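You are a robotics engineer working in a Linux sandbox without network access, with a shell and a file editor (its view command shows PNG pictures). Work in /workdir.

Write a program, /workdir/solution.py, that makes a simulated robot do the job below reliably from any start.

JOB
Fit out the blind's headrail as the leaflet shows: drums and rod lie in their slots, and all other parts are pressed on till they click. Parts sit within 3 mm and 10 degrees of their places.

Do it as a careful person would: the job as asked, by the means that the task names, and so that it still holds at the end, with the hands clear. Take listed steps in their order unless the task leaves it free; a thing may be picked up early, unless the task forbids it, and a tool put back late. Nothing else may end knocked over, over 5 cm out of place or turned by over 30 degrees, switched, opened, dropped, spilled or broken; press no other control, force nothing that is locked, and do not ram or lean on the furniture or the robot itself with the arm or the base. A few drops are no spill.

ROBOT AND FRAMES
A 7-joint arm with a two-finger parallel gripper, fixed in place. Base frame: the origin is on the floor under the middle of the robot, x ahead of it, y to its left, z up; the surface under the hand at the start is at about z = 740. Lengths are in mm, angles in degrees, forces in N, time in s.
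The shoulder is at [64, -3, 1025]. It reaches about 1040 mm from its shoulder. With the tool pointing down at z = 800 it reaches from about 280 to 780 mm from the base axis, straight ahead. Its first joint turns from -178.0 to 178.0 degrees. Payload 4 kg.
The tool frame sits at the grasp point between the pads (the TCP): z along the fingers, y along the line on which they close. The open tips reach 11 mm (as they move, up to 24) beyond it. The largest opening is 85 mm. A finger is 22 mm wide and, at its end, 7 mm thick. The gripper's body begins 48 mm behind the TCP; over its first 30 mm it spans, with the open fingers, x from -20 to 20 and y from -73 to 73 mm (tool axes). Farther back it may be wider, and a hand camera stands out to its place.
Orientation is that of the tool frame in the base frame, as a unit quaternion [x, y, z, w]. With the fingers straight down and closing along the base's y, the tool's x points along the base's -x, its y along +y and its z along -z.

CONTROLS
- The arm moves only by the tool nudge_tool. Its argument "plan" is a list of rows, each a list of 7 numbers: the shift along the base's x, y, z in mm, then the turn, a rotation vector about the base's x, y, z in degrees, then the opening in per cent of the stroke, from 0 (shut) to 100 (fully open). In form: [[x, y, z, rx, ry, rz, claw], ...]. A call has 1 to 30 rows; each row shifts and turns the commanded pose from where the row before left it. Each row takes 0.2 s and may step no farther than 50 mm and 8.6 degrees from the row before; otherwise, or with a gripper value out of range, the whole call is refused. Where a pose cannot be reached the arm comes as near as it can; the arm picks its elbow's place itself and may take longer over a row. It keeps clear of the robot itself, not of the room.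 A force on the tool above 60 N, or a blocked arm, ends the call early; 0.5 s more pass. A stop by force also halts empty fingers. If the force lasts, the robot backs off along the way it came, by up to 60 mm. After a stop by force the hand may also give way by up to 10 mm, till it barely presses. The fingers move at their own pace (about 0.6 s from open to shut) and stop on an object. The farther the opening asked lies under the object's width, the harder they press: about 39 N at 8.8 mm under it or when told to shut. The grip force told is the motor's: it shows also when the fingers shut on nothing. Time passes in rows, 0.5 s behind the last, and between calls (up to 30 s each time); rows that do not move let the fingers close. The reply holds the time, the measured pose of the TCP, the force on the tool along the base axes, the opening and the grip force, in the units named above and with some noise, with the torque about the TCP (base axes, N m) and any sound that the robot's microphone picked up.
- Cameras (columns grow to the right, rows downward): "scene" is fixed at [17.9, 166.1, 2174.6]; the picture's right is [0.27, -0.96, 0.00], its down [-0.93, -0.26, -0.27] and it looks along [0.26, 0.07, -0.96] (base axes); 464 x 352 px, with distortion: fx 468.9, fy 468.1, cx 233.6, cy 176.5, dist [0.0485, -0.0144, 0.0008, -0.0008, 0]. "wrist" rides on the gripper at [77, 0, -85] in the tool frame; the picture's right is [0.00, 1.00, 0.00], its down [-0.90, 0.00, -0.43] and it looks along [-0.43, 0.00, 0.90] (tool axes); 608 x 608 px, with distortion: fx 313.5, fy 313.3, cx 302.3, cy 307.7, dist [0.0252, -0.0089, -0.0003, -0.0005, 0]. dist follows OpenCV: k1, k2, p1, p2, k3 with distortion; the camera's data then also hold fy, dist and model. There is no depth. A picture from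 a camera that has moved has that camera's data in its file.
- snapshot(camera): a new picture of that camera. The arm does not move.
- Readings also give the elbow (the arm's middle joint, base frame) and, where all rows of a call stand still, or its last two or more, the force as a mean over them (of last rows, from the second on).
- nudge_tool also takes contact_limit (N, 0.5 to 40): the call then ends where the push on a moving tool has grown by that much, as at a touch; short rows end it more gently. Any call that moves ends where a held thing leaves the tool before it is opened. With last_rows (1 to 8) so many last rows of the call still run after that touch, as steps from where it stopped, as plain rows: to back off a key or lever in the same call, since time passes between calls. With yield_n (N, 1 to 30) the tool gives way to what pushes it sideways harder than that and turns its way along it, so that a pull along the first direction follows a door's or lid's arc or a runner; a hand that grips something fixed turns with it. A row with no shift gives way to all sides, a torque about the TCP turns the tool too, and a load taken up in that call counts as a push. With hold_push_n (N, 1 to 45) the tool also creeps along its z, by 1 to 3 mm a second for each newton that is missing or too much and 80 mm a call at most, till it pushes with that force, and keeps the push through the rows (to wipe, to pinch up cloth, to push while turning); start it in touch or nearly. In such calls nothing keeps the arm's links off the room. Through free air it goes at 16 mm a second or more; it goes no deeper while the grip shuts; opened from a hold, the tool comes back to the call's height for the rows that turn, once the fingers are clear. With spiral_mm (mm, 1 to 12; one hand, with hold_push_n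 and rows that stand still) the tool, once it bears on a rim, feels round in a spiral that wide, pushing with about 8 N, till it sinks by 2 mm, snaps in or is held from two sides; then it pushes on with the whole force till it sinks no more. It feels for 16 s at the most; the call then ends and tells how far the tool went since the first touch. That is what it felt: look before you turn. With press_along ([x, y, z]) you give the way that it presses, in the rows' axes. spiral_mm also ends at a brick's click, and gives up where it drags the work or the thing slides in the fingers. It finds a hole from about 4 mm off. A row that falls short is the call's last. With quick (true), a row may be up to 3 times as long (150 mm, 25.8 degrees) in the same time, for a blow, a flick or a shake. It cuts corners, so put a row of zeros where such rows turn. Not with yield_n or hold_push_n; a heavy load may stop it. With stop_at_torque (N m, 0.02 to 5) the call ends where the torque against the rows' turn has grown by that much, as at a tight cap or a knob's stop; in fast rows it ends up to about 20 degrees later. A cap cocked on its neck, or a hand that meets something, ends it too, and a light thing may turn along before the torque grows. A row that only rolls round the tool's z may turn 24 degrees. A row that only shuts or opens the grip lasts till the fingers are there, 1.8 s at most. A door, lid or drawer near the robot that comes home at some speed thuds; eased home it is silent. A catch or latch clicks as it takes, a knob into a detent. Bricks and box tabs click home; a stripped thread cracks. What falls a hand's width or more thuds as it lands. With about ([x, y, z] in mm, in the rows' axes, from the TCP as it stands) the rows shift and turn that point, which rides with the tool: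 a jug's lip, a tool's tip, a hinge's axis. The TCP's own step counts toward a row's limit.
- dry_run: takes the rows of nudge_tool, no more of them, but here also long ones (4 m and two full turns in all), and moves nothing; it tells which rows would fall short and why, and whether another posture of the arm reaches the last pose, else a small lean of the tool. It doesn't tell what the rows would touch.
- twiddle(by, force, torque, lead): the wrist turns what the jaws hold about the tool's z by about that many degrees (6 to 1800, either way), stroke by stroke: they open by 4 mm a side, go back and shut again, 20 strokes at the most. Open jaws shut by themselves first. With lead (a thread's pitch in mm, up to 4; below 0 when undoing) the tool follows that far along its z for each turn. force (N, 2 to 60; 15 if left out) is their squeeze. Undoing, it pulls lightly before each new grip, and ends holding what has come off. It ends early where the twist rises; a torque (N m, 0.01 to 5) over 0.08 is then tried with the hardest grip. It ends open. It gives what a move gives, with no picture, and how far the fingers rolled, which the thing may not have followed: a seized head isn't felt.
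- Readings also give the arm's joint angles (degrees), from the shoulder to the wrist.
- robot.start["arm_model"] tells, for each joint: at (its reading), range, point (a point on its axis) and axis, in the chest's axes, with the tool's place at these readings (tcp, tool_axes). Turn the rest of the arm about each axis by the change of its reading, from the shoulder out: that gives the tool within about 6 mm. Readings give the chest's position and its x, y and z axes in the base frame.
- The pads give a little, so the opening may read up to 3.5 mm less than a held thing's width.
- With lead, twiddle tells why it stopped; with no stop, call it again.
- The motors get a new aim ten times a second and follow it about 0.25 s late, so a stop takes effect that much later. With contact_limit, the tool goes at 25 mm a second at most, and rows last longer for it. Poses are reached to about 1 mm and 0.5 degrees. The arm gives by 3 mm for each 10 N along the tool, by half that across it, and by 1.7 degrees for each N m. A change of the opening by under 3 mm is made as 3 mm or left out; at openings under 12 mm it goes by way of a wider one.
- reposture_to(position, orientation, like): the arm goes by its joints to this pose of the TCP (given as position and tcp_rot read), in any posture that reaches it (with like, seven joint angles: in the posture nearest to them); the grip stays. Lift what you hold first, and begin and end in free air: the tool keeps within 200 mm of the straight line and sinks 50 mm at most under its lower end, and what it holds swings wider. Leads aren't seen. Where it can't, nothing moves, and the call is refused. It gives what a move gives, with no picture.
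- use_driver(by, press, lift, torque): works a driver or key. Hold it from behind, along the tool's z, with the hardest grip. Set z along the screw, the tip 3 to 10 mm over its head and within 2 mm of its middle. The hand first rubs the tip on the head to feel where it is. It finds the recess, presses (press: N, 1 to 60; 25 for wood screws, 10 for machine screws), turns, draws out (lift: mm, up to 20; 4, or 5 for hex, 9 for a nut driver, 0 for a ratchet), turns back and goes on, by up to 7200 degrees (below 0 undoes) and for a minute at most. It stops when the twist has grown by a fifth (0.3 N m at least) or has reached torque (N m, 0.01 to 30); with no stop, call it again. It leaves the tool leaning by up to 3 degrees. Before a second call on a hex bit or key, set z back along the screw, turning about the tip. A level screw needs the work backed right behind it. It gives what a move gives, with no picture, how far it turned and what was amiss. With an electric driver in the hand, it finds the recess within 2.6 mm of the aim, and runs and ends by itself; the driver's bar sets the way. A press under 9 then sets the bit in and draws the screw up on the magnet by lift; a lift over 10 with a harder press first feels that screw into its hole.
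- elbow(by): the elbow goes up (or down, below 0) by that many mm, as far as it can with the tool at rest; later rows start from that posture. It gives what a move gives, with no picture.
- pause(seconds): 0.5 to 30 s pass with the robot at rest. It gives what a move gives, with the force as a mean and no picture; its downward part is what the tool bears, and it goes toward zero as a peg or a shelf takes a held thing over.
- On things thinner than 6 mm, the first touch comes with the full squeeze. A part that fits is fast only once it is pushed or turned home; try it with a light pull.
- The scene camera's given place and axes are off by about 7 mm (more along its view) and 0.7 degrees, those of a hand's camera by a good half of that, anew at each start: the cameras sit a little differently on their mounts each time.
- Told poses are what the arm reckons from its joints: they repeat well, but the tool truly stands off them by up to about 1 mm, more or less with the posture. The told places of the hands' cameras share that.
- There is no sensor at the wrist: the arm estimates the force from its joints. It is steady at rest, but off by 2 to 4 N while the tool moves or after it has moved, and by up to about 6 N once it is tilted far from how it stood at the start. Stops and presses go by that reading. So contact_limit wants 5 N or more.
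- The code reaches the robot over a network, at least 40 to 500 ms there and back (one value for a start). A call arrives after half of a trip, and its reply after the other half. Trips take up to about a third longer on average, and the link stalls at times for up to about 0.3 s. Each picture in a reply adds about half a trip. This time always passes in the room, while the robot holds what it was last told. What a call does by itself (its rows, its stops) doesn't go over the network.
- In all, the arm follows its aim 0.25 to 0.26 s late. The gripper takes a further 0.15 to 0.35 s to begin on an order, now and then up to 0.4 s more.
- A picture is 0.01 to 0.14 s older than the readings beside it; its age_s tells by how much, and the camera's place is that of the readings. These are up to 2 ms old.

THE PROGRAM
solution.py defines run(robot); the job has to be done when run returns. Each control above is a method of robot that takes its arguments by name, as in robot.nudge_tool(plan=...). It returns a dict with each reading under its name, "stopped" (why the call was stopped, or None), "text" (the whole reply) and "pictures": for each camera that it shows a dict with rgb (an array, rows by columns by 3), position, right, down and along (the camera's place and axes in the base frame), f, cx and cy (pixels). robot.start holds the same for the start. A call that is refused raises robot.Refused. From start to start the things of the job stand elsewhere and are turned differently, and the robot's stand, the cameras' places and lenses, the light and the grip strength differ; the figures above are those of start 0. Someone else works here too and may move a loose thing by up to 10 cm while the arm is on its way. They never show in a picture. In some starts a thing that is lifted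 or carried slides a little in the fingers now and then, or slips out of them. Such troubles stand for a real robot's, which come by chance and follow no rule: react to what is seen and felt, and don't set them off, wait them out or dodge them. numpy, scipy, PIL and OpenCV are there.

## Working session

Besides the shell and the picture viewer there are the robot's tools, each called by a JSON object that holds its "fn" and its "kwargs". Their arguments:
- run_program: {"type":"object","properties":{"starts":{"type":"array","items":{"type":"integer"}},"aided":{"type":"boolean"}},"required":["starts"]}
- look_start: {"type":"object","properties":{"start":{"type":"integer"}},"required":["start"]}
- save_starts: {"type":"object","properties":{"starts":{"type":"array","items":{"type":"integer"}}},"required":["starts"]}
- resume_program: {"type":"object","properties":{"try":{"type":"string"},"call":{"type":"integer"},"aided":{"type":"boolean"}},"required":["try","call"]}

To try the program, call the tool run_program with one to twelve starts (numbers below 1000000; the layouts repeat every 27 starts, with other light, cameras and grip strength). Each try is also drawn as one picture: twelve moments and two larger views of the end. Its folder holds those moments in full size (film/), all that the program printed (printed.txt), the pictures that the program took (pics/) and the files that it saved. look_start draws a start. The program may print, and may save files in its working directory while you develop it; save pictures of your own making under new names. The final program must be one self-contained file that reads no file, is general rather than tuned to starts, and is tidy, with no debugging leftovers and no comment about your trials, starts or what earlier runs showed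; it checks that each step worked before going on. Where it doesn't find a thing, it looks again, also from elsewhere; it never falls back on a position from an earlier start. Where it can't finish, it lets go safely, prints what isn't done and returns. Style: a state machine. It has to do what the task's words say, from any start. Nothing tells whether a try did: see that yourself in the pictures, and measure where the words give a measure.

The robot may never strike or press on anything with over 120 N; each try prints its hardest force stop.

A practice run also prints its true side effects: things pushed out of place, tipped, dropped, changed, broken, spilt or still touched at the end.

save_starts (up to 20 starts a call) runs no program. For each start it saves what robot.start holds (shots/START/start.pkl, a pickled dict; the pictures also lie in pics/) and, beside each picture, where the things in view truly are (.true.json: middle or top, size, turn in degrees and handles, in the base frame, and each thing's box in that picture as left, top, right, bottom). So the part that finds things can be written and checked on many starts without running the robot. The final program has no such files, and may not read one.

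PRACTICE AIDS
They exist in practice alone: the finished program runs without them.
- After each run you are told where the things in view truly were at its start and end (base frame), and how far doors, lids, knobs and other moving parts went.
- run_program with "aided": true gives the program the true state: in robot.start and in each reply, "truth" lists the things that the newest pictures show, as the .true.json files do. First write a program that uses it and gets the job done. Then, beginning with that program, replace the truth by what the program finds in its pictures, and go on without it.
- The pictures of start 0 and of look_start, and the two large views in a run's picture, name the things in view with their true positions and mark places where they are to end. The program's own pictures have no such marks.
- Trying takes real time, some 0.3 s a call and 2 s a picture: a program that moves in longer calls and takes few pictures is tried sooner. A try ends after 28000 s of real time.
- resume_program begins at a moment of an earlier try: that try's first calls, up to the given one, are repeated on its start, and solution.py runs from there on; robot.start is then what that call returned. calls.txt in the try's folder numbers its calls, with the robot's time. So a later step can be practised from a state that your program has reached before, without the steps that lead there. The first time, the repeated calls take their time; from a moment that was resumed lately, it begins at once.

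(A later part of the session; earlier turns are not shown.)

```bash
cd /workdir && cat src/60_planner.py
```

```text
# ------------------------------------------------------------------------------------ planning

@dataclass(eq=False)
class Grip:
    tool: np.ndarray            # the tool's pose in the part's frame
    width: float
    cost: float
    flat: bool                  # the pads lie on flat faces; in a mere pinch the part may turn


@dataclass(frozen=True)
class Room:
    """How much room a grip is to have, and what it costs to make do with that."""
    slack: float                # how much wider than the part the fingers open
    margin: float               # from the fingers' sides to other things
    under: float                # from their tips down to other things
    cost: float = 0.0


ROOMS = Room(16, 4, 2.5), Room(9, 2, 2, 2.0), Room(6, 1, 1.5, 6.0)
RAIL_ROOMS = Room(6, 2.5, 3.2), Room(6, 1, 3.2, 2.0)
LEAST_ROOM = Room(5, 0.5, 1.2)
CRAMPED_ROOM = Room(3, 0, 0.5)      # a last resort for a part that has fallen into the rail


@dataclass(eq=False)
class Plan:
    """How to take a part, and the pose to bring it to: its seat, or a place on the table."""
    part: Part
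    grip: Grip
    room: Room
    target: np.ndarray
    seat: tuple = None
    path: list = ()             # of the tool from the grip to the target, if it can go straight
    cost: float = 0.0


def section(shape, axes):
    """Lines through a shape along the y of some axes, a mm apart: their x and z, and the y at
    which they enter and leave."""
    corners = apply(inv(axes), shape.corners)
    low, high = corners.min(0) + 0.4, corners.max(0) - 0.4
    lines = grid(span(low[0], high[0], 1), [0], span(low[2], high[2], 1))
    first, last = np.full(len(lines), np.inf), np.full(len(lines), -np.inf)
    for planes in shape.planes:
        planes = planes @ axes
        rate = np.where(abs(planes[:, 1]) < 1e-9, 1e-9, planes[:, 1])
        reach = -(lines @ planes[:, :3].T + planes[:, 3]) / rate
        enter, leave = reach[:, rate < 0].max(1), reach[:, rate > 0].min(1)
        hit = enter < leave
        first[hit], last[hit] = np.minimum(first, enter)[hit], np.maximum(last, leave)[hit]
    return lines[first < last][:, ::2], first[first < last], last[first < last]


def find_grips(kind, axes, flat):
    """The sound grips on a part with the tool's axes given in its frame, and their mirror images."""
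    lines, first, last = section(kind.shape, axes)
    weight = apply(inv(axes), kind.weight_centre)[::2]
    top, bottom, found = lines[:, 1].min(), lines[:, 1].max(), []
    for x, tip in itertools.product(weight[0] + np.arange(-60, 61, 2),
                                    np.arange(top + 4, min(top + 36, bottom + 5), 1.5)):
        aside, behind = abs(lines[:, 0] - x), tip - lines[:, 1]
        swept, pad = (aside < 12.5) & (behind > -1.5), (aside < 10.5) & (behind > 0.5)
        if pad.sum() < 25:
            continue
        low, high = first[swept].min(), last[swept].max()
        if flat:
            touch = lines[pad & (first < low + 0.2) & (last > high - 0.2)]
            if len(touch) < 25 or norm(touch.std(0)) < 3:
                continue
            cost = max(14 - np.sqrt(len(touch)), 0) / 2 + max(8 - norm(touch.std(0)), 0)
        else:
            sides = lines[pad & (first < low + 0.7)], lines[pad & (last > high - 0.7)]
            if min(map(len, sides)) < 5:
                continue
            touch = np.array([side.mean(0) for side in sides])
            slant = norm(touch[0] - touch[1]) / (high - low)
            if slant > 0.45 or abs(touch[:, 0] - x).max() > 9 or high - low > 68:
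                continue
            cost = 10 * slant + 30 / np.sqrt(pad.sum())
        cost += 0.25 * abs(touch[:, 0].mean() - x) + 0.1 * norm(touch.mean(0) - weight)
        tool = axes @ shift(x, (low + high) / 2, tip - tip_depth(high - low))
        found.append(Grip(tool, high - low, cost, flat))
    return found, [Grip(grip.tool @ turn(Z * 180), grip.width, grip.cost, flat) for grip in found]


def grip_axes(axis, angle):
    """Tool axes that close along one of a part's axes and point at an angle round it."""
    closing, along = np.eye(3)[axis], np.eye(3)[axis - 1]
    return turn(closing * angle) @ frame(np.zeros(3), along, np.cross(closing, along))


@functools.lru_cache(maxsize=None)
def flat_grips(kind, axis, angle):
    return find_grips(kind, grip_axes(axis, angle), True)


class Site:
    """The room for the hand round a part in some pose."""

    def __init__(self, world, part, pose):
        self.pose, middle = pose, apply(pose, part.kind.shape.centre)
        self.others = world.heights(middle, 700, 0.5, without=part)
        self.own = Heights([(part.kind.shape, pose)], middle, 2 * part.kind.shape.radius + 20, 0.5)

    def has_room(self, grip, room):
        """Whether the hand keeps off other things, shut and open."""
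        tool = self.pose @ grip.tool
        if not above_table(tool, grip.width):
            return False
        fingers, rest = gripper_skin(round(grip.width + room.slack))
        return (self.others.gap(apply(tool, fingers), room.margin) > room.under
                and self.others.gap(apply(tool, gripper_skin(round(grip.width))[0]), room.margin) > room.under
                and self.others.gap(apply(tool, rest), room.margin + 2) > room.under + 2)

    def admits(self, grip, room):
        """Whether the hand can come down to a grip and shut."""
        return self.has_room(grip, room) and self.own.gap(
            apply(self.pose @ grip.tool, np.vstack(gripper_skin(round(grip.width + room.slack)))), 1) > 1


def above_table(tool, width):
    """Whether the hand keeps off the bare table."""
    fingers, rest = (shape.corners @ tool[2, :3] for shape in (gripper_shape(round(width)), WRIST_AND_CAMERAS))
    return tool[2, 3] + min(fingers.min() - 2, rest.min() - 8) > TABLE


@dataclass(eq=False)
class Way:
    """Grips with the same axes, for bringing a part to its seat or to a pose on the bare table."""
    cost: float
    grips: list
    pose: np.ndarray
    seat: Site = None
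    room: Room = None

    def admits(self, grip):
        if self.seat:
            return self.seat.admits(grip, self.room)
        return above_table(self.pose @ grip.tool, grip.width)


class Planner:
    """Chooses grips, and places to turn parts over."""

    FITTING = {0: 0, 10: 1, 20: 2, 30: 3}                           # the cost of each lean of the hand
    SHIFTING = {0: 0, 15: 1, 30: 2, 45: 3, 60: 4}
    TURNING = {25: 0, 30: 0.5, 20: 1.5, 60: 1.5, 65: 1.5, 70: 3}
    SWING = 2                                                       # its strain, see straight_carry()
    HANDLING = 10                                                   # the cost of setting a part down once more

    def __init__(self, world, kinematics):
        self.world, self.kinematics = world, kinematics

    def strain(self, tool):
        return self.kinematics.posture(raised(tool, 80), [tool])[1]

    def straight_carry(self, start, end):
        """A straight path up from one pose of the tool and down to another, and its strain.
        Where there is none, the arm has to swing from one posture into another."""
        lifted = raised(start, 80)
        options = [(path, self.kinematics.posture(lifted, path)[1]) for path in
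                   ([start, lifted, *path, end] for path in straight_paths(lifted, raised(end, 80)))]
        path, strain = min(options, key=lambda option: option[1] + 0.01 * len(option[0]))
        if strain < 1.4:
            return path, strain
        return [start], self.SWING + max(self.strain(start), self.strain(end))

    def plans(self, part, seat):
        """Ways to get a part into its seat, or else nearer to that, best first."""
        site = Site(self.world, part, part.pose)
        yield from self.feasible(part, site, seat, [*self.fittings(part, seat), *self.turnings(part)])
        yield from self.feasible(part, site, seat, self.pinches(part))
        if self.world.on_rail(part.middle):
            yield from self.feasible(part, site, seat, self.pinches(part), [CRAMPED_ROOM])

    def flat_ways(self, part, axis, leans):
        """The lists of grips along one of a part's axes, with the cost of their lean."""
        level = min(range(0, 360, 5), key=lambda angle: (part.pose @ grip_axes(axis, angle))[2, 2])
        for lean in {*leans, *(-lean for lean in leans)} if abs(part.up[axis]) < 0.6 else ():
            for grips in flat_grips(part.kind, axis, (level + lean) % 360):
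                yield leans[abs(lean)], grips

    def fittings(self, part, seat):
        for symmetry in part.kind.symmetries if part.up[2] > 0.8 and not part.rough else ():
            place = Site(self.world, part, self.world.rail @ shift(seat) @ symmetry)
            for axis, room in itertools.product((0, 1), RAIL_ROOMS):
                for cost, grips in self.flat_ways(part, axis, self.FITTING):
                    downward = [grip for grip in grips if grip.tool[2, 2] < -0.8]
                    yield Way(cost + room.cost, downward, place.pose, place, room)

    def turnings(self, part):
        kind = part.kind
        for up in kind.ups:
            leans = self.SHIFTING if angle_between(up, part.up) < 60 else self.TURNING
            if kind.turns_left(up) < kind.turns_left(part.up) + (leans is self.SHIFTING):
                for axis in np.flatnonzero(abs(up) < 0.05):
                    for cost, grips in self.flat_ways(part, axis, leans):
                        yield Way(cost + self.HANDLING * (1 + kind.turns_left(up)), grips, kind.resting(up))

    def pinches(self, part):
        rest = part.kind.grounded(shift(-part.middle) @ part.pose)
        for yaw, lean in itertools.product(range(0, 180, 15), (0, 15, -15, 30, -30, 50, -50)):
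            tool = shift(-self.world.rail[:3, 3]) @ self.world.rail @ turn(Z * yaw) @ turn(Y * (180 + lean))
            for grips in find_grips(part.kind, inv(shift(-part.pose[:3, 3]) @ part.pose) @ tool, False):
                yield Way(abs(lean) / 15, grips, rest)

    def feasible(self, part, site, seat, ways, rooms=ROOMS):
        """A plan for each way that has a grip with room at both ends and is in reach, best first."""
        options = [(way.cost + grip.cost + room.cost, way, grip, room)
                   for way in ways for grip in way.grips for room in rooms]
        settled, waiting = set(), []
        for cost, way, grip, room in sorted(options, key=lambda option: option[0]):
            while waiting and waiting[0].cost < cost:
                yield waiting.pop(0)
            if way not in settled and way.admits(grip) and site.admits(grip, room):
                settled.add(way)
                if max(self.strain(place.pose @ grip.tool) for place in (site, way.seat) if place) > 1.6:
                    continue
                target = way.pose if way.seat else self.free_place(part, grip, way.pose)
                if target is not None:
                    path, strain = self.straight_carry(part.pose @ grip.tool, target @ grip.tool)
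                    sweep = np.radians(norm(difference(part.pose, target)[3:])) * part.kind.shape.radius
                    cost += 3 * strain + sweep / 100
                    waiting.append(Plan(part, grip, room, target, way.seat and seat, path, cost))
                    waiting.sort(key=lambda plan: plan.cost)
        yield from waiting

    def still_suits(self, plan, grip):
        """Whether a part that is held like this can go to the plan's target."""
        tool, part = plan.target @ grip.tool, plan.part
        if self.strain(tool) > 2:
            return False
        if plan.seat:
            return tool[2, 2] < -0.8 and Site(self.world, part, plan.target).has_room(grip, LEAST_ROOM)
        things = self.world.heights(tool[:3, 3], 800, 2, without=part, floor=TABLE - 20)
        hand = apply(tool, np.vstack(gripper_skin(round(grip.width + ROOMS[0].slack))))
        return (above_table(raised(tool, 1.5), grip.width) and things.gap(hand, 4) > 2 and
                (part.kind is ROD or things.gap(apply(plan.target, part.kind.shape.skin(6)), 6) > 0))

    def set_down(self, part, grip):
        """A plan for leaving a part that is in the fingers on the table. Where they stand out
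        beyond it, it is let go a little above."""
        kind = part.kind
        ups = sorted(kind.ups, key=lambda up: 60 * kind.turns_left(up) + angle_between(up, -grip.tool[:3, 2]))
        for height, up in itertools.product((0, 6, 15), ups):
            rest = raised(kind.resting(up), height)
            if above_table(rest @ grip.tool, grip.width) or kind is ROD:
                target = self.free_place(part, grip, rest)
                if target is not None:
                    return Plan(part, grip, ROOMS[0], target)
        raise Trouble('there is no place to set it down')

    def sidestep(self, part):
        """The small level step that takes a part farthest from anything that it could catch on."""
        things = self.world.heights(part.middle, 160, 0.5, without=part)
        outline = apply(part.pose, part.kind.shape.skin(3))
        steps = grid((0, -2.5, 2.5), (0, -2.5, 2.5), [0])
        return steps[np.argmax([min(things.elbow_room(outline + step).min(), 4) for step in steps])][:2]

    def open_ways(self, part):
        """Level ways that take a part away from other things and into easy reach, best first."""
        rail, aside = self.world.rail, apply(inv(self.world.rail), part.middle)[1]
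        if self.world.on_rail(part.middle) and abs(aside) < RAIL_INSIDE:
            return [rail[:3, 1] * -10 * np.sign(aside), rail[:3, 0] * 15, rail[:3, 0] * -15]
        things, ground = self.world.heights(part.middle, 800, 1, without=part), self.world.ground()
        outline, found = apply(part.pose, part.kind.shape.skin(3)), []
        for angle, length in itertools.product(range(0, 360, 20), (60, 20)):
            way = turn(Z * angle)[:3, 0] * length
            rooms = [things.elbow_room(outline + share * way).min() for share in span(0, 1, 6 / length)]
            end = part.middle + way
            before, after = (norm((ground - spot)[:, :2], axis=1).min() for spot in (part.middle, end))
            if min(rooms[1:]) >= np.clip(rooms[0] - 1, 1, 3) and after < max(before, 20):
                found.append((0.5 * max(abs(norm(end[:2]) - 550) - 100, 0) - min(rooms[-1], 50), way))
        ways = [way for _, way in sorted(found, key=lambda option: option[0])][:4]
        outward = self.world.beside_rail(part.middle)
        return ways if outward is None else ways + [25 * outward]       # also down from the holders

    def drags(self, part):
        """Poses in which the shut fingers touch a part's top, each with a way to draw it along."""
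        site, (fingers, rest) = Site(self.world, part, part.pose), gripper_skin(0)
        weight = apply(part.pose, part.kind.weight_centre)
        for ahead, way, lean, heading, roll in itertools.product(
                (0, 7), self.open_ways(part), (0, 20, 40, 55), range(0, 360, 30), range(0, 360, 90)):
            axes = turn(Z * heading) @ turn(Y * (180 + lean)) @ turn(Z * roll)
            tool = shift(weight + ahead * unit(way)) @ axes @ shift(0, 0, -tip_depth(0))
            tool = raised(tool, -site.own.gap(apply(tool, fingers), 0))
            hand, end = apply(tool, np.vstack([fingers, rest])), shift(way) @ tool
            if (min(site.others.gap(hand + share * way, 3) for share in span(0, 1, 0.2)) > 2
                    and self.kinematics.posture(raised(tool, 60), [tool, end])[1] < 1.5):
                yield tool, way

    def touches(self, part):
        """Poses in which the shut fingers touch the top of a fitted part, the deepest first."""
        things, hand = self.world.heights(part.middle, 400, 0.5), np.vstack(gripper_skin(0))
        tools = [part.pose @ turn(Z * yaw) @ turn(Y * 180) for yaw in range(0, 360, 90)]
        tools = [raised(tool, -things.gap(apply(tool, hand), 1)) for tool in tools]
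        return sorted(tools, key=lambda tool: tool[2, 3] + 2 * self.strain(tool))

    def next_grips(self, kind, rest):
        """The best grips for turning over a part that rests like this on a bare table."""
        found = []
        for way in self.turnings(Part(kind, rest)):
            if kind.turns_left(way.pose[2, :3]) < kind.turns_left(rest[2, :3]):
                found += [min(((way.cost + grip.cost, grip) for grip in way.grips if way.admits(grip)
                               and above_table(rest @ grip.tool, grip.width)),
                              key=lambda option: option[0], default=(np.inf, None))]
        return [grip for _, grip in sorted(found, key=lambda option: option[0])[:2] if grip]

    def free_place(self, part, grip, rest):
        """A pose on the table where the hand can leave a part and take it up again, or None."""
        rail = self.world.rail
        if part.kind is ROD:
            return rail @ shift(ROD_STORE) @ turn(Z * 180 * (part.pose[:3, 0] @ rail[:3, 0] < 0))
        things = self.world.heights(rail[:3, 3], 1800, 3, without=part, floor=TABLE - 20)
        spots = self.world.ground()
        free = things.elbow_room(spots)
        cost = (0.04 * norm(spots - part.middle, axis=1) - np.minimum(free, 80)
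                + 0.15 * np.maximum(abs(norm(spots[:, :2], axis=1) - 550) - 100, 0))

        def suits(pose, grip):
            tool = pose @ grip.tool
            hand = apply(tool, np.vstack(gripper_skin(round(grip.width + ROOMS[0].slack))))
            return self.kinematics.within_reach(tool) and things.gap(hand, 12) > 12 and self.strain(tool) < 0.6

        onward, tried, found = self.next_grips(part.kind, rest), [], []
        heading = (part.pose @ grip.tool)[:3, 1]
        for spot in spots[[k for k in np.argsort(cost) if free[k] > 45]]:
            if len(tried) < 60 and len(found) < 40 and all(norm(spot - other) > 35 for other in tried):
                tried.append(spot)
                poses = [shift(spot[:2], 0) @ turn(Z * yaw) @ rest for yaw in range(0, 360, 20)]
                for pose in sorted(poses, key=lambda pose: -(pose @ grip.tool)[:3, 1] @ heading):
                    if suits(pose, grip) and (not onward or any(suits(pose, other) for other in onward)):
                        if self.straight_carry(part.pose @ grip.tool, pose @ grip.tool)[1] < 0.9:
                            return pose
                        found.append(pose)
        return found[0] if found else None
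```

```bash
cd /workdir && cat src/70_job.py
```

```text
# ------------------------------------------------------------------------------ state machine

class State(enum.Enum):
    """Each state is a method of Job, which returns the next state or raises Trouble."""
    FIND_RAIL = 'find_rail'
    SURVEY = 'survey'
    CHOOSE = 'choose'
    SEARCH = 'search'
    EXAMINE = 'examine'
    APPROACH = 'approach'
    GRASP = 'grasp'
    CARRY = 'carry'
    SET_DOWN = 'set_down'
    DRAG = 'drag'
    LINE_UP = 'line_up'
    INSERT = 'insert'
    VERIFY = 'verify'
    INSPECT = 'inspect'
    RECOVER = 'recover'
    GIVE_UP = 'give_up'
    PARK = 'park'
    DONE = 'done'


class Job:
    TROUBLES_PER_SEAT = 14
    DITHER = ((0, 0), (-0.8, 0), (0.8, 0), (-1.6, 0), (0, 1), (0, -1), (1.6, 0),
              (-0.9, 1), (-0.9, -1), (-2.4, 0))      # along the tool's x and y

    def __init__(self, robot):
        self.arm, self.world = Arm(robot), World()
        self.pilot, self.planner = Pilot(self.arm, self.world), Planner(self.world, self.arm.kinematics)
        pictures = robot.start['pictures']
        self.views = [View(pictures['scene']), View(pictures['wrist'], self.arm.mount, self.arm.opening)]
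        self.kind = self.seat = self.part = self.plan = self.goal = self.width = self.offsets = None
        self.lost_at = None         # where a part slipped out, or was not found by the fingers
        self.held = None            # the pose in the tool's frame of the part in the hand
        self.sure = True            # whether that pose can be trusted
        self.troubles = collections.Counter()       # for each seat
        self.handlings = collections.Counter()      # how often a part was set down, for each seat
        self.bad_spots = []         # where parts lay that gave trouble
        self.empty_spots = []       # where the part in question was looked for in vain
        self.clicks = 0             # the count of clicks at which pressing has worked
        self.disturbed = False      # whether a part was pulled out from among the fitted ones

    def run(self):
        state = State.FIND_RAIL
        while state is not State.DONE:
            try:
                state = getattr(self, state.value)()
            except (Trouble, self.arm.robot.Refused, ValueError, IndexError, cv2.error) as trouble:
                print(f'{self.kind.name if self.kind else "start"}: {trouble}')
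                state = self.after_trouble_in(state)

    def after_trouble_in(self, state):
        self.troubles[self.seat] += 1
        self.bad_spots += [self.part.middle] if self.part else []
        if state in (State.GIVE_UP, State.PARK):
            return State.PARK if state is State.GIVE_UP else State.DONE
        return State.RECOVER if self.tries < self.TROUBLES_PER_SEAT else State.GIVE_UP

    @property
    def tries(self):
        return self.troubles[self.seat]

    def troubles_with(self, part):
        return sum(norm(part.middle - spot) < 20 for spot in self.bad_spots)

    @property
    def load(self):
        """Points on the part in the hand."""
        return apply(self.held, self.kind.shape.skin(6)) if self.held is not None else Pilot.NOTHING

    @property
    def swaying_load(self):
        return np.vstack([apply(turn(Y * tilt), self.load) for tilt in (-8, 8)])

    # ---- getting to know the table

    def find_rail(self):
        world, (scene, first) = self.world, self.views[:2]
        locate_pads([first])
        world.rail = search_rail(self.views)
        if world.rail is None:
            heading = turn(Z * (0, 45, -45, 90, -90)[self.tries % 5])
            self.views += filter(None, [self.pilot.look_at(apply(heading, [550, 0, TABLE]), 550)])
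            raise Trouble('the rail is not in sight')
        view = self.pilot.look_at(apply(world.rail, [0, 60, 0]), 500, leans=(15, 0, 30))
        if view is None:
            raise Trouble('there is no view of the rail')
        yaws = [world.rail @ turn(Z * yaw) for yaw in span(-2.4, 2.4, 0.4)]
        rail = seek([first, view], RAIL, yaws, grid(span(-40, 40, 2.5), span(-40, 40, 2.5), [0]))
        world.rail, support = calibrate([first, view], rail)
        if support.mean() < 0.4:
            self.views.append(view)
            raise Trouble('what was taken for the rail is something else')
        leaflet = search_leaflet([scene, first, view], world.rail @ shift(0, 285, 0), 450, 165, 45, 10)
        world.leaflet = search_leaflet([view], leaflet, 30, 30, 5, 2)
        self.views = [view, first]
        return State.SURVEY

    def survey(self):
        world, views = self.world, []
        for x, y, side in ((-420, -150, 0), (-140, -150, 90), (140, -150, -90), (420, -150, 0),
                           (420, 150, 0), (140, 110, 0), (-140, 110, 0), (-420, 150, 0)):
            turns = sorted(Pilot.TURNS, key=lambda yaw: abs(yaw - side))
            views += filter(None, [self.pilot.look_at(apply(world.rail, [x, y, 0]), 330, turns=turns)])
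        world.rail, _ = calibrate(self.views + views, world.rail)
        world.learn_wood(self.views + views)
        world.locate_rod(self.views[:1] + views)
        for view in views:
            world.observe(view)
        return State.CHOOSE

    def choose(self):
        if self.disturbed or self.arm.clicks < self.world.clicks_due:
            return State.INSPECT
        if not self.world.open_seats():
            return State.PARK
        (self.kind, self.seat), self.part = self.world.open_seats()[0], None
        parts = self.world.loose(self.kind)
        if not parts or self.world.missing(self.kind) and self.tries < 8:
            return State.SEARCH
        place = apply(self.world.rail, self.seat)
        self.part = min(parts, key=lambda part: (
            not self.world.on_rail(part.middle), self.troubles_with(part), part.match.edges < 0.55,
            part.kind.turns_left(part.up), norm(part.middle - place)))
        return State.APPROACH if self.part.examined else State.EXAMINE

    def search(self):
        """Look all over the table, and then into the rail, for missing parts of the kind that is next."""
        world, kind, side = self.world, self.kind, (0, 90, -90)[self.tries % 3]
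        spots, distance = grid(span(-540, 540, 220), span(-200, 340, 180), [0]), 300
        if kind is ROD:
            spots, distance = grid((0, -150, 150), (100, -100), [0]), 480
        spots = apply(world.rail, spots)
        while len(spots) and world.missing(kind):
            nearest = norm(spots - self.arm.pose[:3, 3], axis=1).argmin()
            turns = sorted(Pilot.TURNS, key=lambda yaw: abs(yaw - side))
            self.take_in(self.pilot.look_at(spots[nearest], distance, turns=turns))
            spots = np.delete(spots, nearest, axis=0)
        for x in (0,) if kind is ROD else (-200, 0, 200):
            if world.missing(kind):
                self.search_rail(apply(world.rail, [x, 0, 0]))
        if world.missing(kind):
            raise Trouble('one is not to be seen')
        return State.CHOOSE

    def take_in(self, view):
        if view and self.kind is ROD:
            self.world.locate_rod([view])
        elif view:
            self.world.observe(view)

    def search_rail(self, spot):
        if self.kind is ROD:
            if not any(self.look_down_wall(side * self.world.rail[:3, 1]) for side in (1, -1)):
                self.world.locate_rod_in_rail(self.look_at_slots(), span(-20, 20, 4), 0.5 - 0.01 * self.tries)
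        elif view := self.look_along_rail(np.r_[spot[:2], TABLE + RAIL_FLOOR], 240, (0, 15, -15)):
            self.world.suspect(view, self.kind, spot, self.empty_spots)

    def look_down_wall(self, outward):
        """Look for the rod from straight above the outside of a wall. Returns it, or None."""
        view = self.pilot.look_at(apply(self.world.rail, Z * 20), 300, turns=(0,), leans=(0, -5), way=outward)
        return view and self.world.locate_rod([view])

    def look_at_slots(self):
        """Views of the places of the rod's ends, aslant across the rail so that its height shows."""
        rail = self.world.rail
        ends = apply(rail @ shift(ROD.seats[0]), [-170 * X, 170 * X])
        views = [self.pilot.look_at(end, 200, leans=(40, 30, -25, 15), way=rail[:3, 1]) for end in ends]
        if None in views:
            raise Trouble('there is no view of its slots')
        return views

    def look_along_rail(self, target, distance, leans):
        """A view in which the rail's walls hide nothing between them, or None."""
        way = self.world.rail[:3, 0] * np.sign(self.world.rail[:3, 0] @ self.arm.pose[:3, 0])
        return self.pilot.look_at(target, distance, turns=(0, 180), leans=leans, way=way)

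    def examine(self):
        """Take a close look at the chosen part from two sides, to tell how it lies."""
        world, part = self.world, self.part
        if part.kind is ROD:
            return self.examine_rod()
        turns, views = np.roll((0, 90, -90, 40, -40), -self.tries).tolist(), []
        for leans in ((-15, 0, -30, 15), (30, 45, 15, 0)):
            lean = leans[0] + 5 * (self.tries % 2)
            view = world.on_rail(part.middle) and self.look_along_rail(part.middle, 185, (lean,))
            views += filter(None, [view or self.pilot.look_at(part.middle, 185, turns=turns, leans=leans)])
        found = views and world.study(part, views)
        if not found:
            self.empty_spots.append(part.middle)
            for view in views:
                world.observe(view)
            raise Trouble('it does not lie where it was seen')
        if found.kind is BRACE:
            self.examine_chamfers(found, views)
        return State.CHOOSE

    def examine_rod(self):
        if (outward := self.world.beside_rail(self.part.middle)) is not None:
            rod = self.look_down_wall(outward)
        else:
            views = [self.pilot.look_at(self.part.middle, 420, leans=(35, 20)),
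                     *(self.pilot.look_at(end, 210) for end in apply(self.part.pose, [-190 * X, 190 * X]))]
            rod = self.world.locate_rod([view for view in views if view])
        if rod is None or rod.match.edges < 0.5:
            raise Trouble('it is not where it was seen')
        rod.examined = True
        return State.CHOOSE

    def examine_chamfers(self, brace, views):
        face = brace.pose[:3, 0]
        views = [view for view in views if abs(unit(view.eye - brace.middle) @ face) > 0.55]
        if not views and abs(face[2]) < 0.9:
            way = unit(face * [1, 1, 0]) * np.sign(face @ brace.middle)
            view = self.pilot.look_at(brace.middle, 185, turns=(0, 180), leans=(45, -45, -35), way=way)
            views += filter(None, [view])
        if views:
            self.world.orient_brace(brace, views)

    # ---- taking a part

    def approach(self):
        """Choose a grip, go over the part, and see that it still lies as planned."""
        arm, world, part = self.arm, self.world, self.part
        failed = self.troubles_with(part) // 2
        for self.plan in itertools.islice(self.planner.plans(part, self.seat), failed, failed + 6):
            tool = part.pose @ self.plan.grip.tool
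            arm.set_fingers(self.plan.grip.width + self.plan.room.slack)
            if self.pilot.travel(self.pilot.over(tool), self.plan.path):
                break
        else:
            return State.DRAG
        before = part.pose
        world.observe(arm.look())
        if part not in world.parts or norm(difference(before, part.pose) * [1, 1, 1, 0.5, 0.5, 0.5]) > 5:
            raise Trouble('it has moved')
        room = self.plan.room
        room = room if room is CRAMPED_ROOM else replace(LEAST_ROOM, slack=room.slack)
        if not Site(world, part, part.pose).admits(self.plan.grip, room):
            raise Trouble('something is in the way')
        return State.GRASP

    def grasp(self):
        arm, part, grip = self.arm, self.part, self.plan.grip
        tool = part.pose @ grip.tool
        arm.align(tool)
        arm.move(self.pilot.over(tool, clearance=6, floor=TABLE), pace=12)
        arm.move(tool, pace=4, contact_limit=10)
        if norm(difference(arm.pose, tool)[:3]) > 2:
            part.examined = False
            self.bad_spots.append(part.middle)      # counts twice, so that another grip comes next
            raise Trouble('the fingers met something on their way down')
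        arm.set_fingers(0)
        if not -3 < arm.opening - grip.width < 3 if grip.flat else arm.opening < 4:
            arm.set_fingers(grip.width + self.plan.room.slack)
            self.world.parts.remove(part)
            self.lost_at = part.middle
            raise Trouble('the fingers did not shut on it as planned')
        error = difference(np.eye(4), inv(arm.pose) @ tool)
        self.width, self.held = arm.opening, twist(error * [1, 0, 1, 0, 1, 0]) @ inv(grip.tool)
        self.sure, self.offsets = not part.rough, itertools.cycle(self.DITHER)
        self.disturbed |= self.world.on_rail(part.middle)
        self.world.parts.remove(part)
        arm.step(3, pace=1.5)
        arm.move(shift(self.planner.sidestep(part), 3) @ arm.aim, pace=2)
        self.pilot.rise(self.swaying_load)
        self.check_hold()
        return State.CARRY

    def check_hold(self):
        if self.arm.stopped:
            self.arm.run([np.zeros(6)] * 4)
        if self.arm.opening < min(0.5 * self.width, 3.5):
            self.lost_at, self.held = apply(self.arm.pose @ self.held, self.kind.shape.centre), None
            raise Trouble('it slipped out of the fingers')

    def track(self):
        """See whether the part has slid in the fingers. Returns the view. Small changes are left
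        out, since the part showed better on the table than it does between the pads."""
        self.check_hold()
        view = self.arm.look()
        evidence = self.world.evidence(view)
        seen = evidence.held_part(Part(self.kind, view.tool @ self.held), self.world.near(view.eye))
        middle = self.held @ shift(self.kind.shape.centre)
        change = difference(np.eye(4), inv(view.tool @ middle) @ seen.pose @ shift(self.kind.shape.centre))
        if self.kind is ROD:        # its ends are out of sight
            change *= [0, 1, 1, 0, 0, 1]
        if seen.match.edges > 0.45 and (norm(change[:3]) > 1.7 or norm(change[3:]) > 4):
            self.held = middle @ twist(change) @ shift(-self.kind.shape.centre)
        self.sure &= seen.match.edges > 0.45 - 0.03 * self.tries
        return view

    def grip_as_it_is(self):
        return Grip(inv(self.held), self.width, 0, self.plan.grip.flat)

    def plan_holds(self):
        return (self.sure or not self.plan.seat) and self.planner.still_suits(self.plan, self.grip_as_it_is())

    def carry(self):
        """Take the part over its target. If the grip no longer suits that, choose another."""
        for attempt in range(4):
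            tool = self.plan.target @ inv(self.held)
            arrived = self.pilot.travel(self.pilot.over(tool, self.swaying_load), [tool], self.swaying_load)
            self.check_hold()
            if not arrived:
                raise Trouble('the hand cannot get to where it is to go')
            view = self.track()
            self.world.observe(view, [(self.kind.shape, view.tool @ self.held)])
            if not self.plan_holds() and (self.plan.seat or attempt < 2):
                self.troubles[self.seat] += bool(self.plan.seat)
                self.plan_set_down()
            elif norm(difference(tool, self.plan.target @ inv(self.held))[3:]) < 15:
                return State.LINE_UP if self.plan.seat else State.SET_DOWN
        raise Trouble('it keeps moving in the fingers')

    def plan_set_down(self):
        self.plan = self.planner.set_down(Part(self.kind, self.arm.pose @ self.held), self.grip_as_it_is())

    def let_go(self, slack):
        """Open the fingers and go up. The part stays where it is."""
        self.check_hold()
        self.part = Part(self.kind, self.arm.pose @ self.held, self.part.match)
        self.world.parts.append(self.part)
        self.held = None
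        self.arm.set_fingers(self.width + slack)
        self.arm.step(10, pace=4)
        self.pilot.rise()

    def set_down(self):
        arm, target = self.arm, self.plan.target
        tool = target @ inv(self.held)
        arm.align(tool)
        if arm.move(raised(tool, 6), pace=5, contact_limit=9):
            arm.move(raised(tool, -1.5), pace=1.5, contact_limit=6)
        self.check_hold()
        if arm.pose[2, 3] - tool[2, 3] > (15 if self.sure else 45):
            raise Trouble('it touched down too early')
        self.let_go(ROOMS[0].slack)
        place = shift(self.part.middle - apply(target, self.kind.shape.centre)) @ target
        self.part.pose = target if self.kind is ROD else self.kind.grounded(place)
        self.world.observe(arm.look())
        self.handlings[self.seat] += 1
        if self.handlings[self.seat] > 5:
            raise Trouble('it has been set down again and again')
        return State.CHOOSE

    def drag(self):
        """Draw a part that the fingers cannot get round into the open, with their tips on its top."""
        arm, part = self.arm, self.part
        arm.set_fingers(0)
        for tool, way in itertools.islice(self.planner.drags(part), 4):
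            if self.pilot.travel(self.pilot.over(tool), [tool, shift(way) @ tool]):
                if arm.move(raised(tool, 8), pace=8, contact_limit=9):
                    arm.move(raised(tool, -4), pace=1.5, contact_limit=6)
                    arm.step(-1.5)
                    arm.move(shift(way) @ arm.aim, pace=4, contact_limit=20)
                    part.pose = shift(way) @ part.pose
                break
        part.examined = False
        raise Trouble('the hand cannot get round it')

    # ---- fitting it

    def rail_as_seen(self, view, held=()):
        """The rail's pose, fitted to its nearest edges, which makes up for the arm's small errors."""
        rail, others = self.world.rail, [*self.world.bodies()[3:], *held]
        return fit([view], RAIL, rail, (1, 1, 0.5, 0.05, 0.05, 0.1), rail, others, MEDIUM, 260)[0]

    def line_up(self):
        """Bring the part just over its seat, by sight."""
        arm, world = self.arm, self.world
        seat = inv(world.rail) @ self.plan.target
        self.goal = self.plan.target @ inv(self.held)
        for _ in range(3):
            arm.align(self.goal)
            arm.move(self.pilot.over(self.goal, self.load, 7, TABLE), pace=5, rest=1, contact_limit=10)
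            view = self.track()
            if not self.plan_holds():
                raise Trouble('it has moved in the fingers')
            rail = self.rail_as_seen(view, [(self.kind.shape, view.tool @ self.held)])
            self.goal = rail @ seat @ inv(self.held)
            if norm(difference(arm.pose, self.goal)[[0, 1, 3, 4, 5]]) < 1.5:
                break
        return State.INSERT

    def insert(self):
        """Lower the part into its seat. Where it catches, try a little aside."""
        arm, axes = self.arm, frame(np.zeros(3), Z, self.goal[:3, 0])[:3, :2]
        self.clicks, idle, held = max(arm.clicks, self.world.clicks_due) + 1, arm.force[2], self.held
        for offset in itertools.islice(self.offsets, len(self.DITHER)):
            goal = shift(axes @ offset) @ self.goal
            arm.align(goal)
            height = self.lower(goal)
            self.check_hold()
            if height < (4.5 if self.kind.pressed else 3.5):
                if self.kind.pressed and not self.press(idle):
                    self.try_by_pulling()
                self.let_go(RAIL_ROOMS[0].slack)
                return State.VERIFY
            arm.step(5, pace=2.5)
            self.track()
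            if self.held is not held:
                raise Trouble('it has moved in the fingers')
        self.sure &= self.kind is not ROD       # it may have slid along itself
        raise Trouble('it does not go in')

    def lower(self, goal):
        """Go down until something is touched. Returns the height that is left."""
        arm = self.arm
        if arm.aim[2, 3] < goal[2, 3] + 16 or arm.move(raised(goal, 14), pace=3, contact_limit=8):
            arm.move(raised(goal, -1), pace=1.5, contact_limit=7)
        return arm.pose[2, 3] - goal[2, 3]

    def press(self, idle):
        """Press down bit by bit until it clicks, then ease off. Tells whether it clicked."""
        arm, top, pushed = self.arm, self.arm.pose[2, 3], 0
        while arm.clicks < self.clicks and arm.force[2] - idle < 30 and pushed < 20:
            pushed += 2
            if not arm.run([[0, 0, -1, 0, 0, 0]] * 2 + [np.zeros(6)] * 2):
                break
        clicked = arm.clicks >= self.clicks
        if pushed:
            arm.run([[0, 0, (pushed - top + arm.pose[2, 3]) / 2, 0, 0, 0]] * 2 + [np.zeros(6)] * 2)
        return clicked

    def try_by_pulling(self):
        bottom = self.arm.pose[2, 3]
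        if self.arm.step(8, pace=1.5, contact_limit=8) or self.arm.pose[2, 3] > bottom + 1.5:
            self.sure = False
            raise Trouble('it does not click')

    def verify(self):
        """See that the part lies in its seat. A click vouches for one that is hard to see."""
        part, target = self.part, self.plan.target
        if part.kind is ROD:
            self.world.locate_rod_in_rail(self.look_at_slots())
        elif self.lies_at(part, target, self.arm.look()) or self.arm.clicks >= self.clicks:
            part.pose, part.seat, self.empty_spots = target, self.seat, []
        if (self.kind, self.seat) in self.world.open_seats():
            raise Trouble('it does not lie in its seat')
        return State.CHOOSE

    def lies_at(self, part, target, view):
        shape, world = part.kind.shape, self.world
        expected = self.rail_as_seen(view) @ inv(world.rail) @ target
        others = world.near(part.middle, part)
        seen, support = fit([view], shape, expected, (1.5, 1.5, 1.5, 3, 3, 3), target, others, MEDIUM)
        off = norm(apply(seen, shape.corners) - apply(expected, shape.corners), axis=1).max()
        return off < 4.5 and support.sum() > 0.45 * len(support) + 5

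    # ---- when something has gone wrong, and at the end

    def inspect(self):
        """After a pop or a disturbance: press home what has come unclicked, and take what is out
        of its seat for loose."""
        arm, world, self.disturbed = self.arm, self.world, False
        for part in sorted(world.topmost(), key=lambda part: norm(part.middle - arm.pose[:3, 3])):
            if arm.clicks < world.clicks_due or not part.kind.pressed:
                view = self.look_along_rail(part.middle, 185, (0, 15, -15))
                if view and not self.lies_at(part, part.pose, view):
                    part.seat, part.examined, part.rough = None, False, True
                elif arm.clicks < world.clicks_due:
                    self.press_again(part)
        if not world.open_seats([ROD]) and len(world.open_seats([CLIP])) == len(CLIP.seats):
            world.locate_rod_in_rail(self.look_at_slots(), span(-20, 20, 4))
        if arm.clicks < world.clicks_due:
            arm.clicks = world.clicks_due
            print('Not sure: one of the fitted parts may not be clicked home')
        return State.CHOOSE

    def press_again(self, part):
        arm, self.clicks = self.arm, self.world.clicks_due
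        arm.set_fingers(0)
        for tool in self.planner.touches(part):
            if self.pilot.travel(self.pilot.over(tool), [tool]):
                idle = arm.force[2]
                arm.align(tool)
                if self.lower(raised(tool, -2)) < 8:
                    self.press(idle)
                self.pilot.rise()
                return

    def recover(self):
        if self.world.leaflet is None:
            return State.FIND_RAIL
        if self.held is not None:
            self.check_hold()
        self.pilot.rise(self.swaying_load)
        if self.held is not None:
            self.track()
            if self.tries % 3 == 0 or not self.plan.seat or not self.sure:
                self.plan_set_down()
            return State.CARRY
        if self.lost_at is not None:
            spot, self.lost_at, known = self.lost_at, None, self.world.loose(self.kind)
            self.take_in(self.pilot.look_at(np.r_[spot[:2], TABLE], 480 if self.kind is ROD else 280))
            if self.world.on_rail(spot) and set(self.world.loose(self.kind)) <= set(known):
                self.search_rail(spot)
        return State.CHOOSE

    def give_up(self):
        """Leave what the hand holds on the table, or else on whatever is under it."""
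        print('Not done:', ', '.join(kind.name for kind, _ in self.world.open_seats()))
        if self.held is not None:
            try:
                self.pilot.rise(self.swaying_load)
                self.plan_set_down()
                self.carry()
                self.set_down()
            except Trouble:
                if self.held is not None:
                    self.arm.step(TABLE - apply(self.arm.aim, self.load)[:, 2].min(), pace=5, contact_limit=8)
                    self.arm.set_fingers(self.width + RAIL_ROOMS[0].slack)
        return State.PARK

    def park(self):
        """Take the hand well clear, to where it overlooks the work."""
        self.pilot.rise()
        self.arm.step(60)
        if self.world.leaflet is not None:
            for pose in self.pilot.viewpoints(self.world.rail[:3, 3], 360, way=self.world.rail[:3, 1]):
                if self.pilot.travel(pose):
                    break
        return State.DONE


def run(robot):
    Job(robot).run()
```

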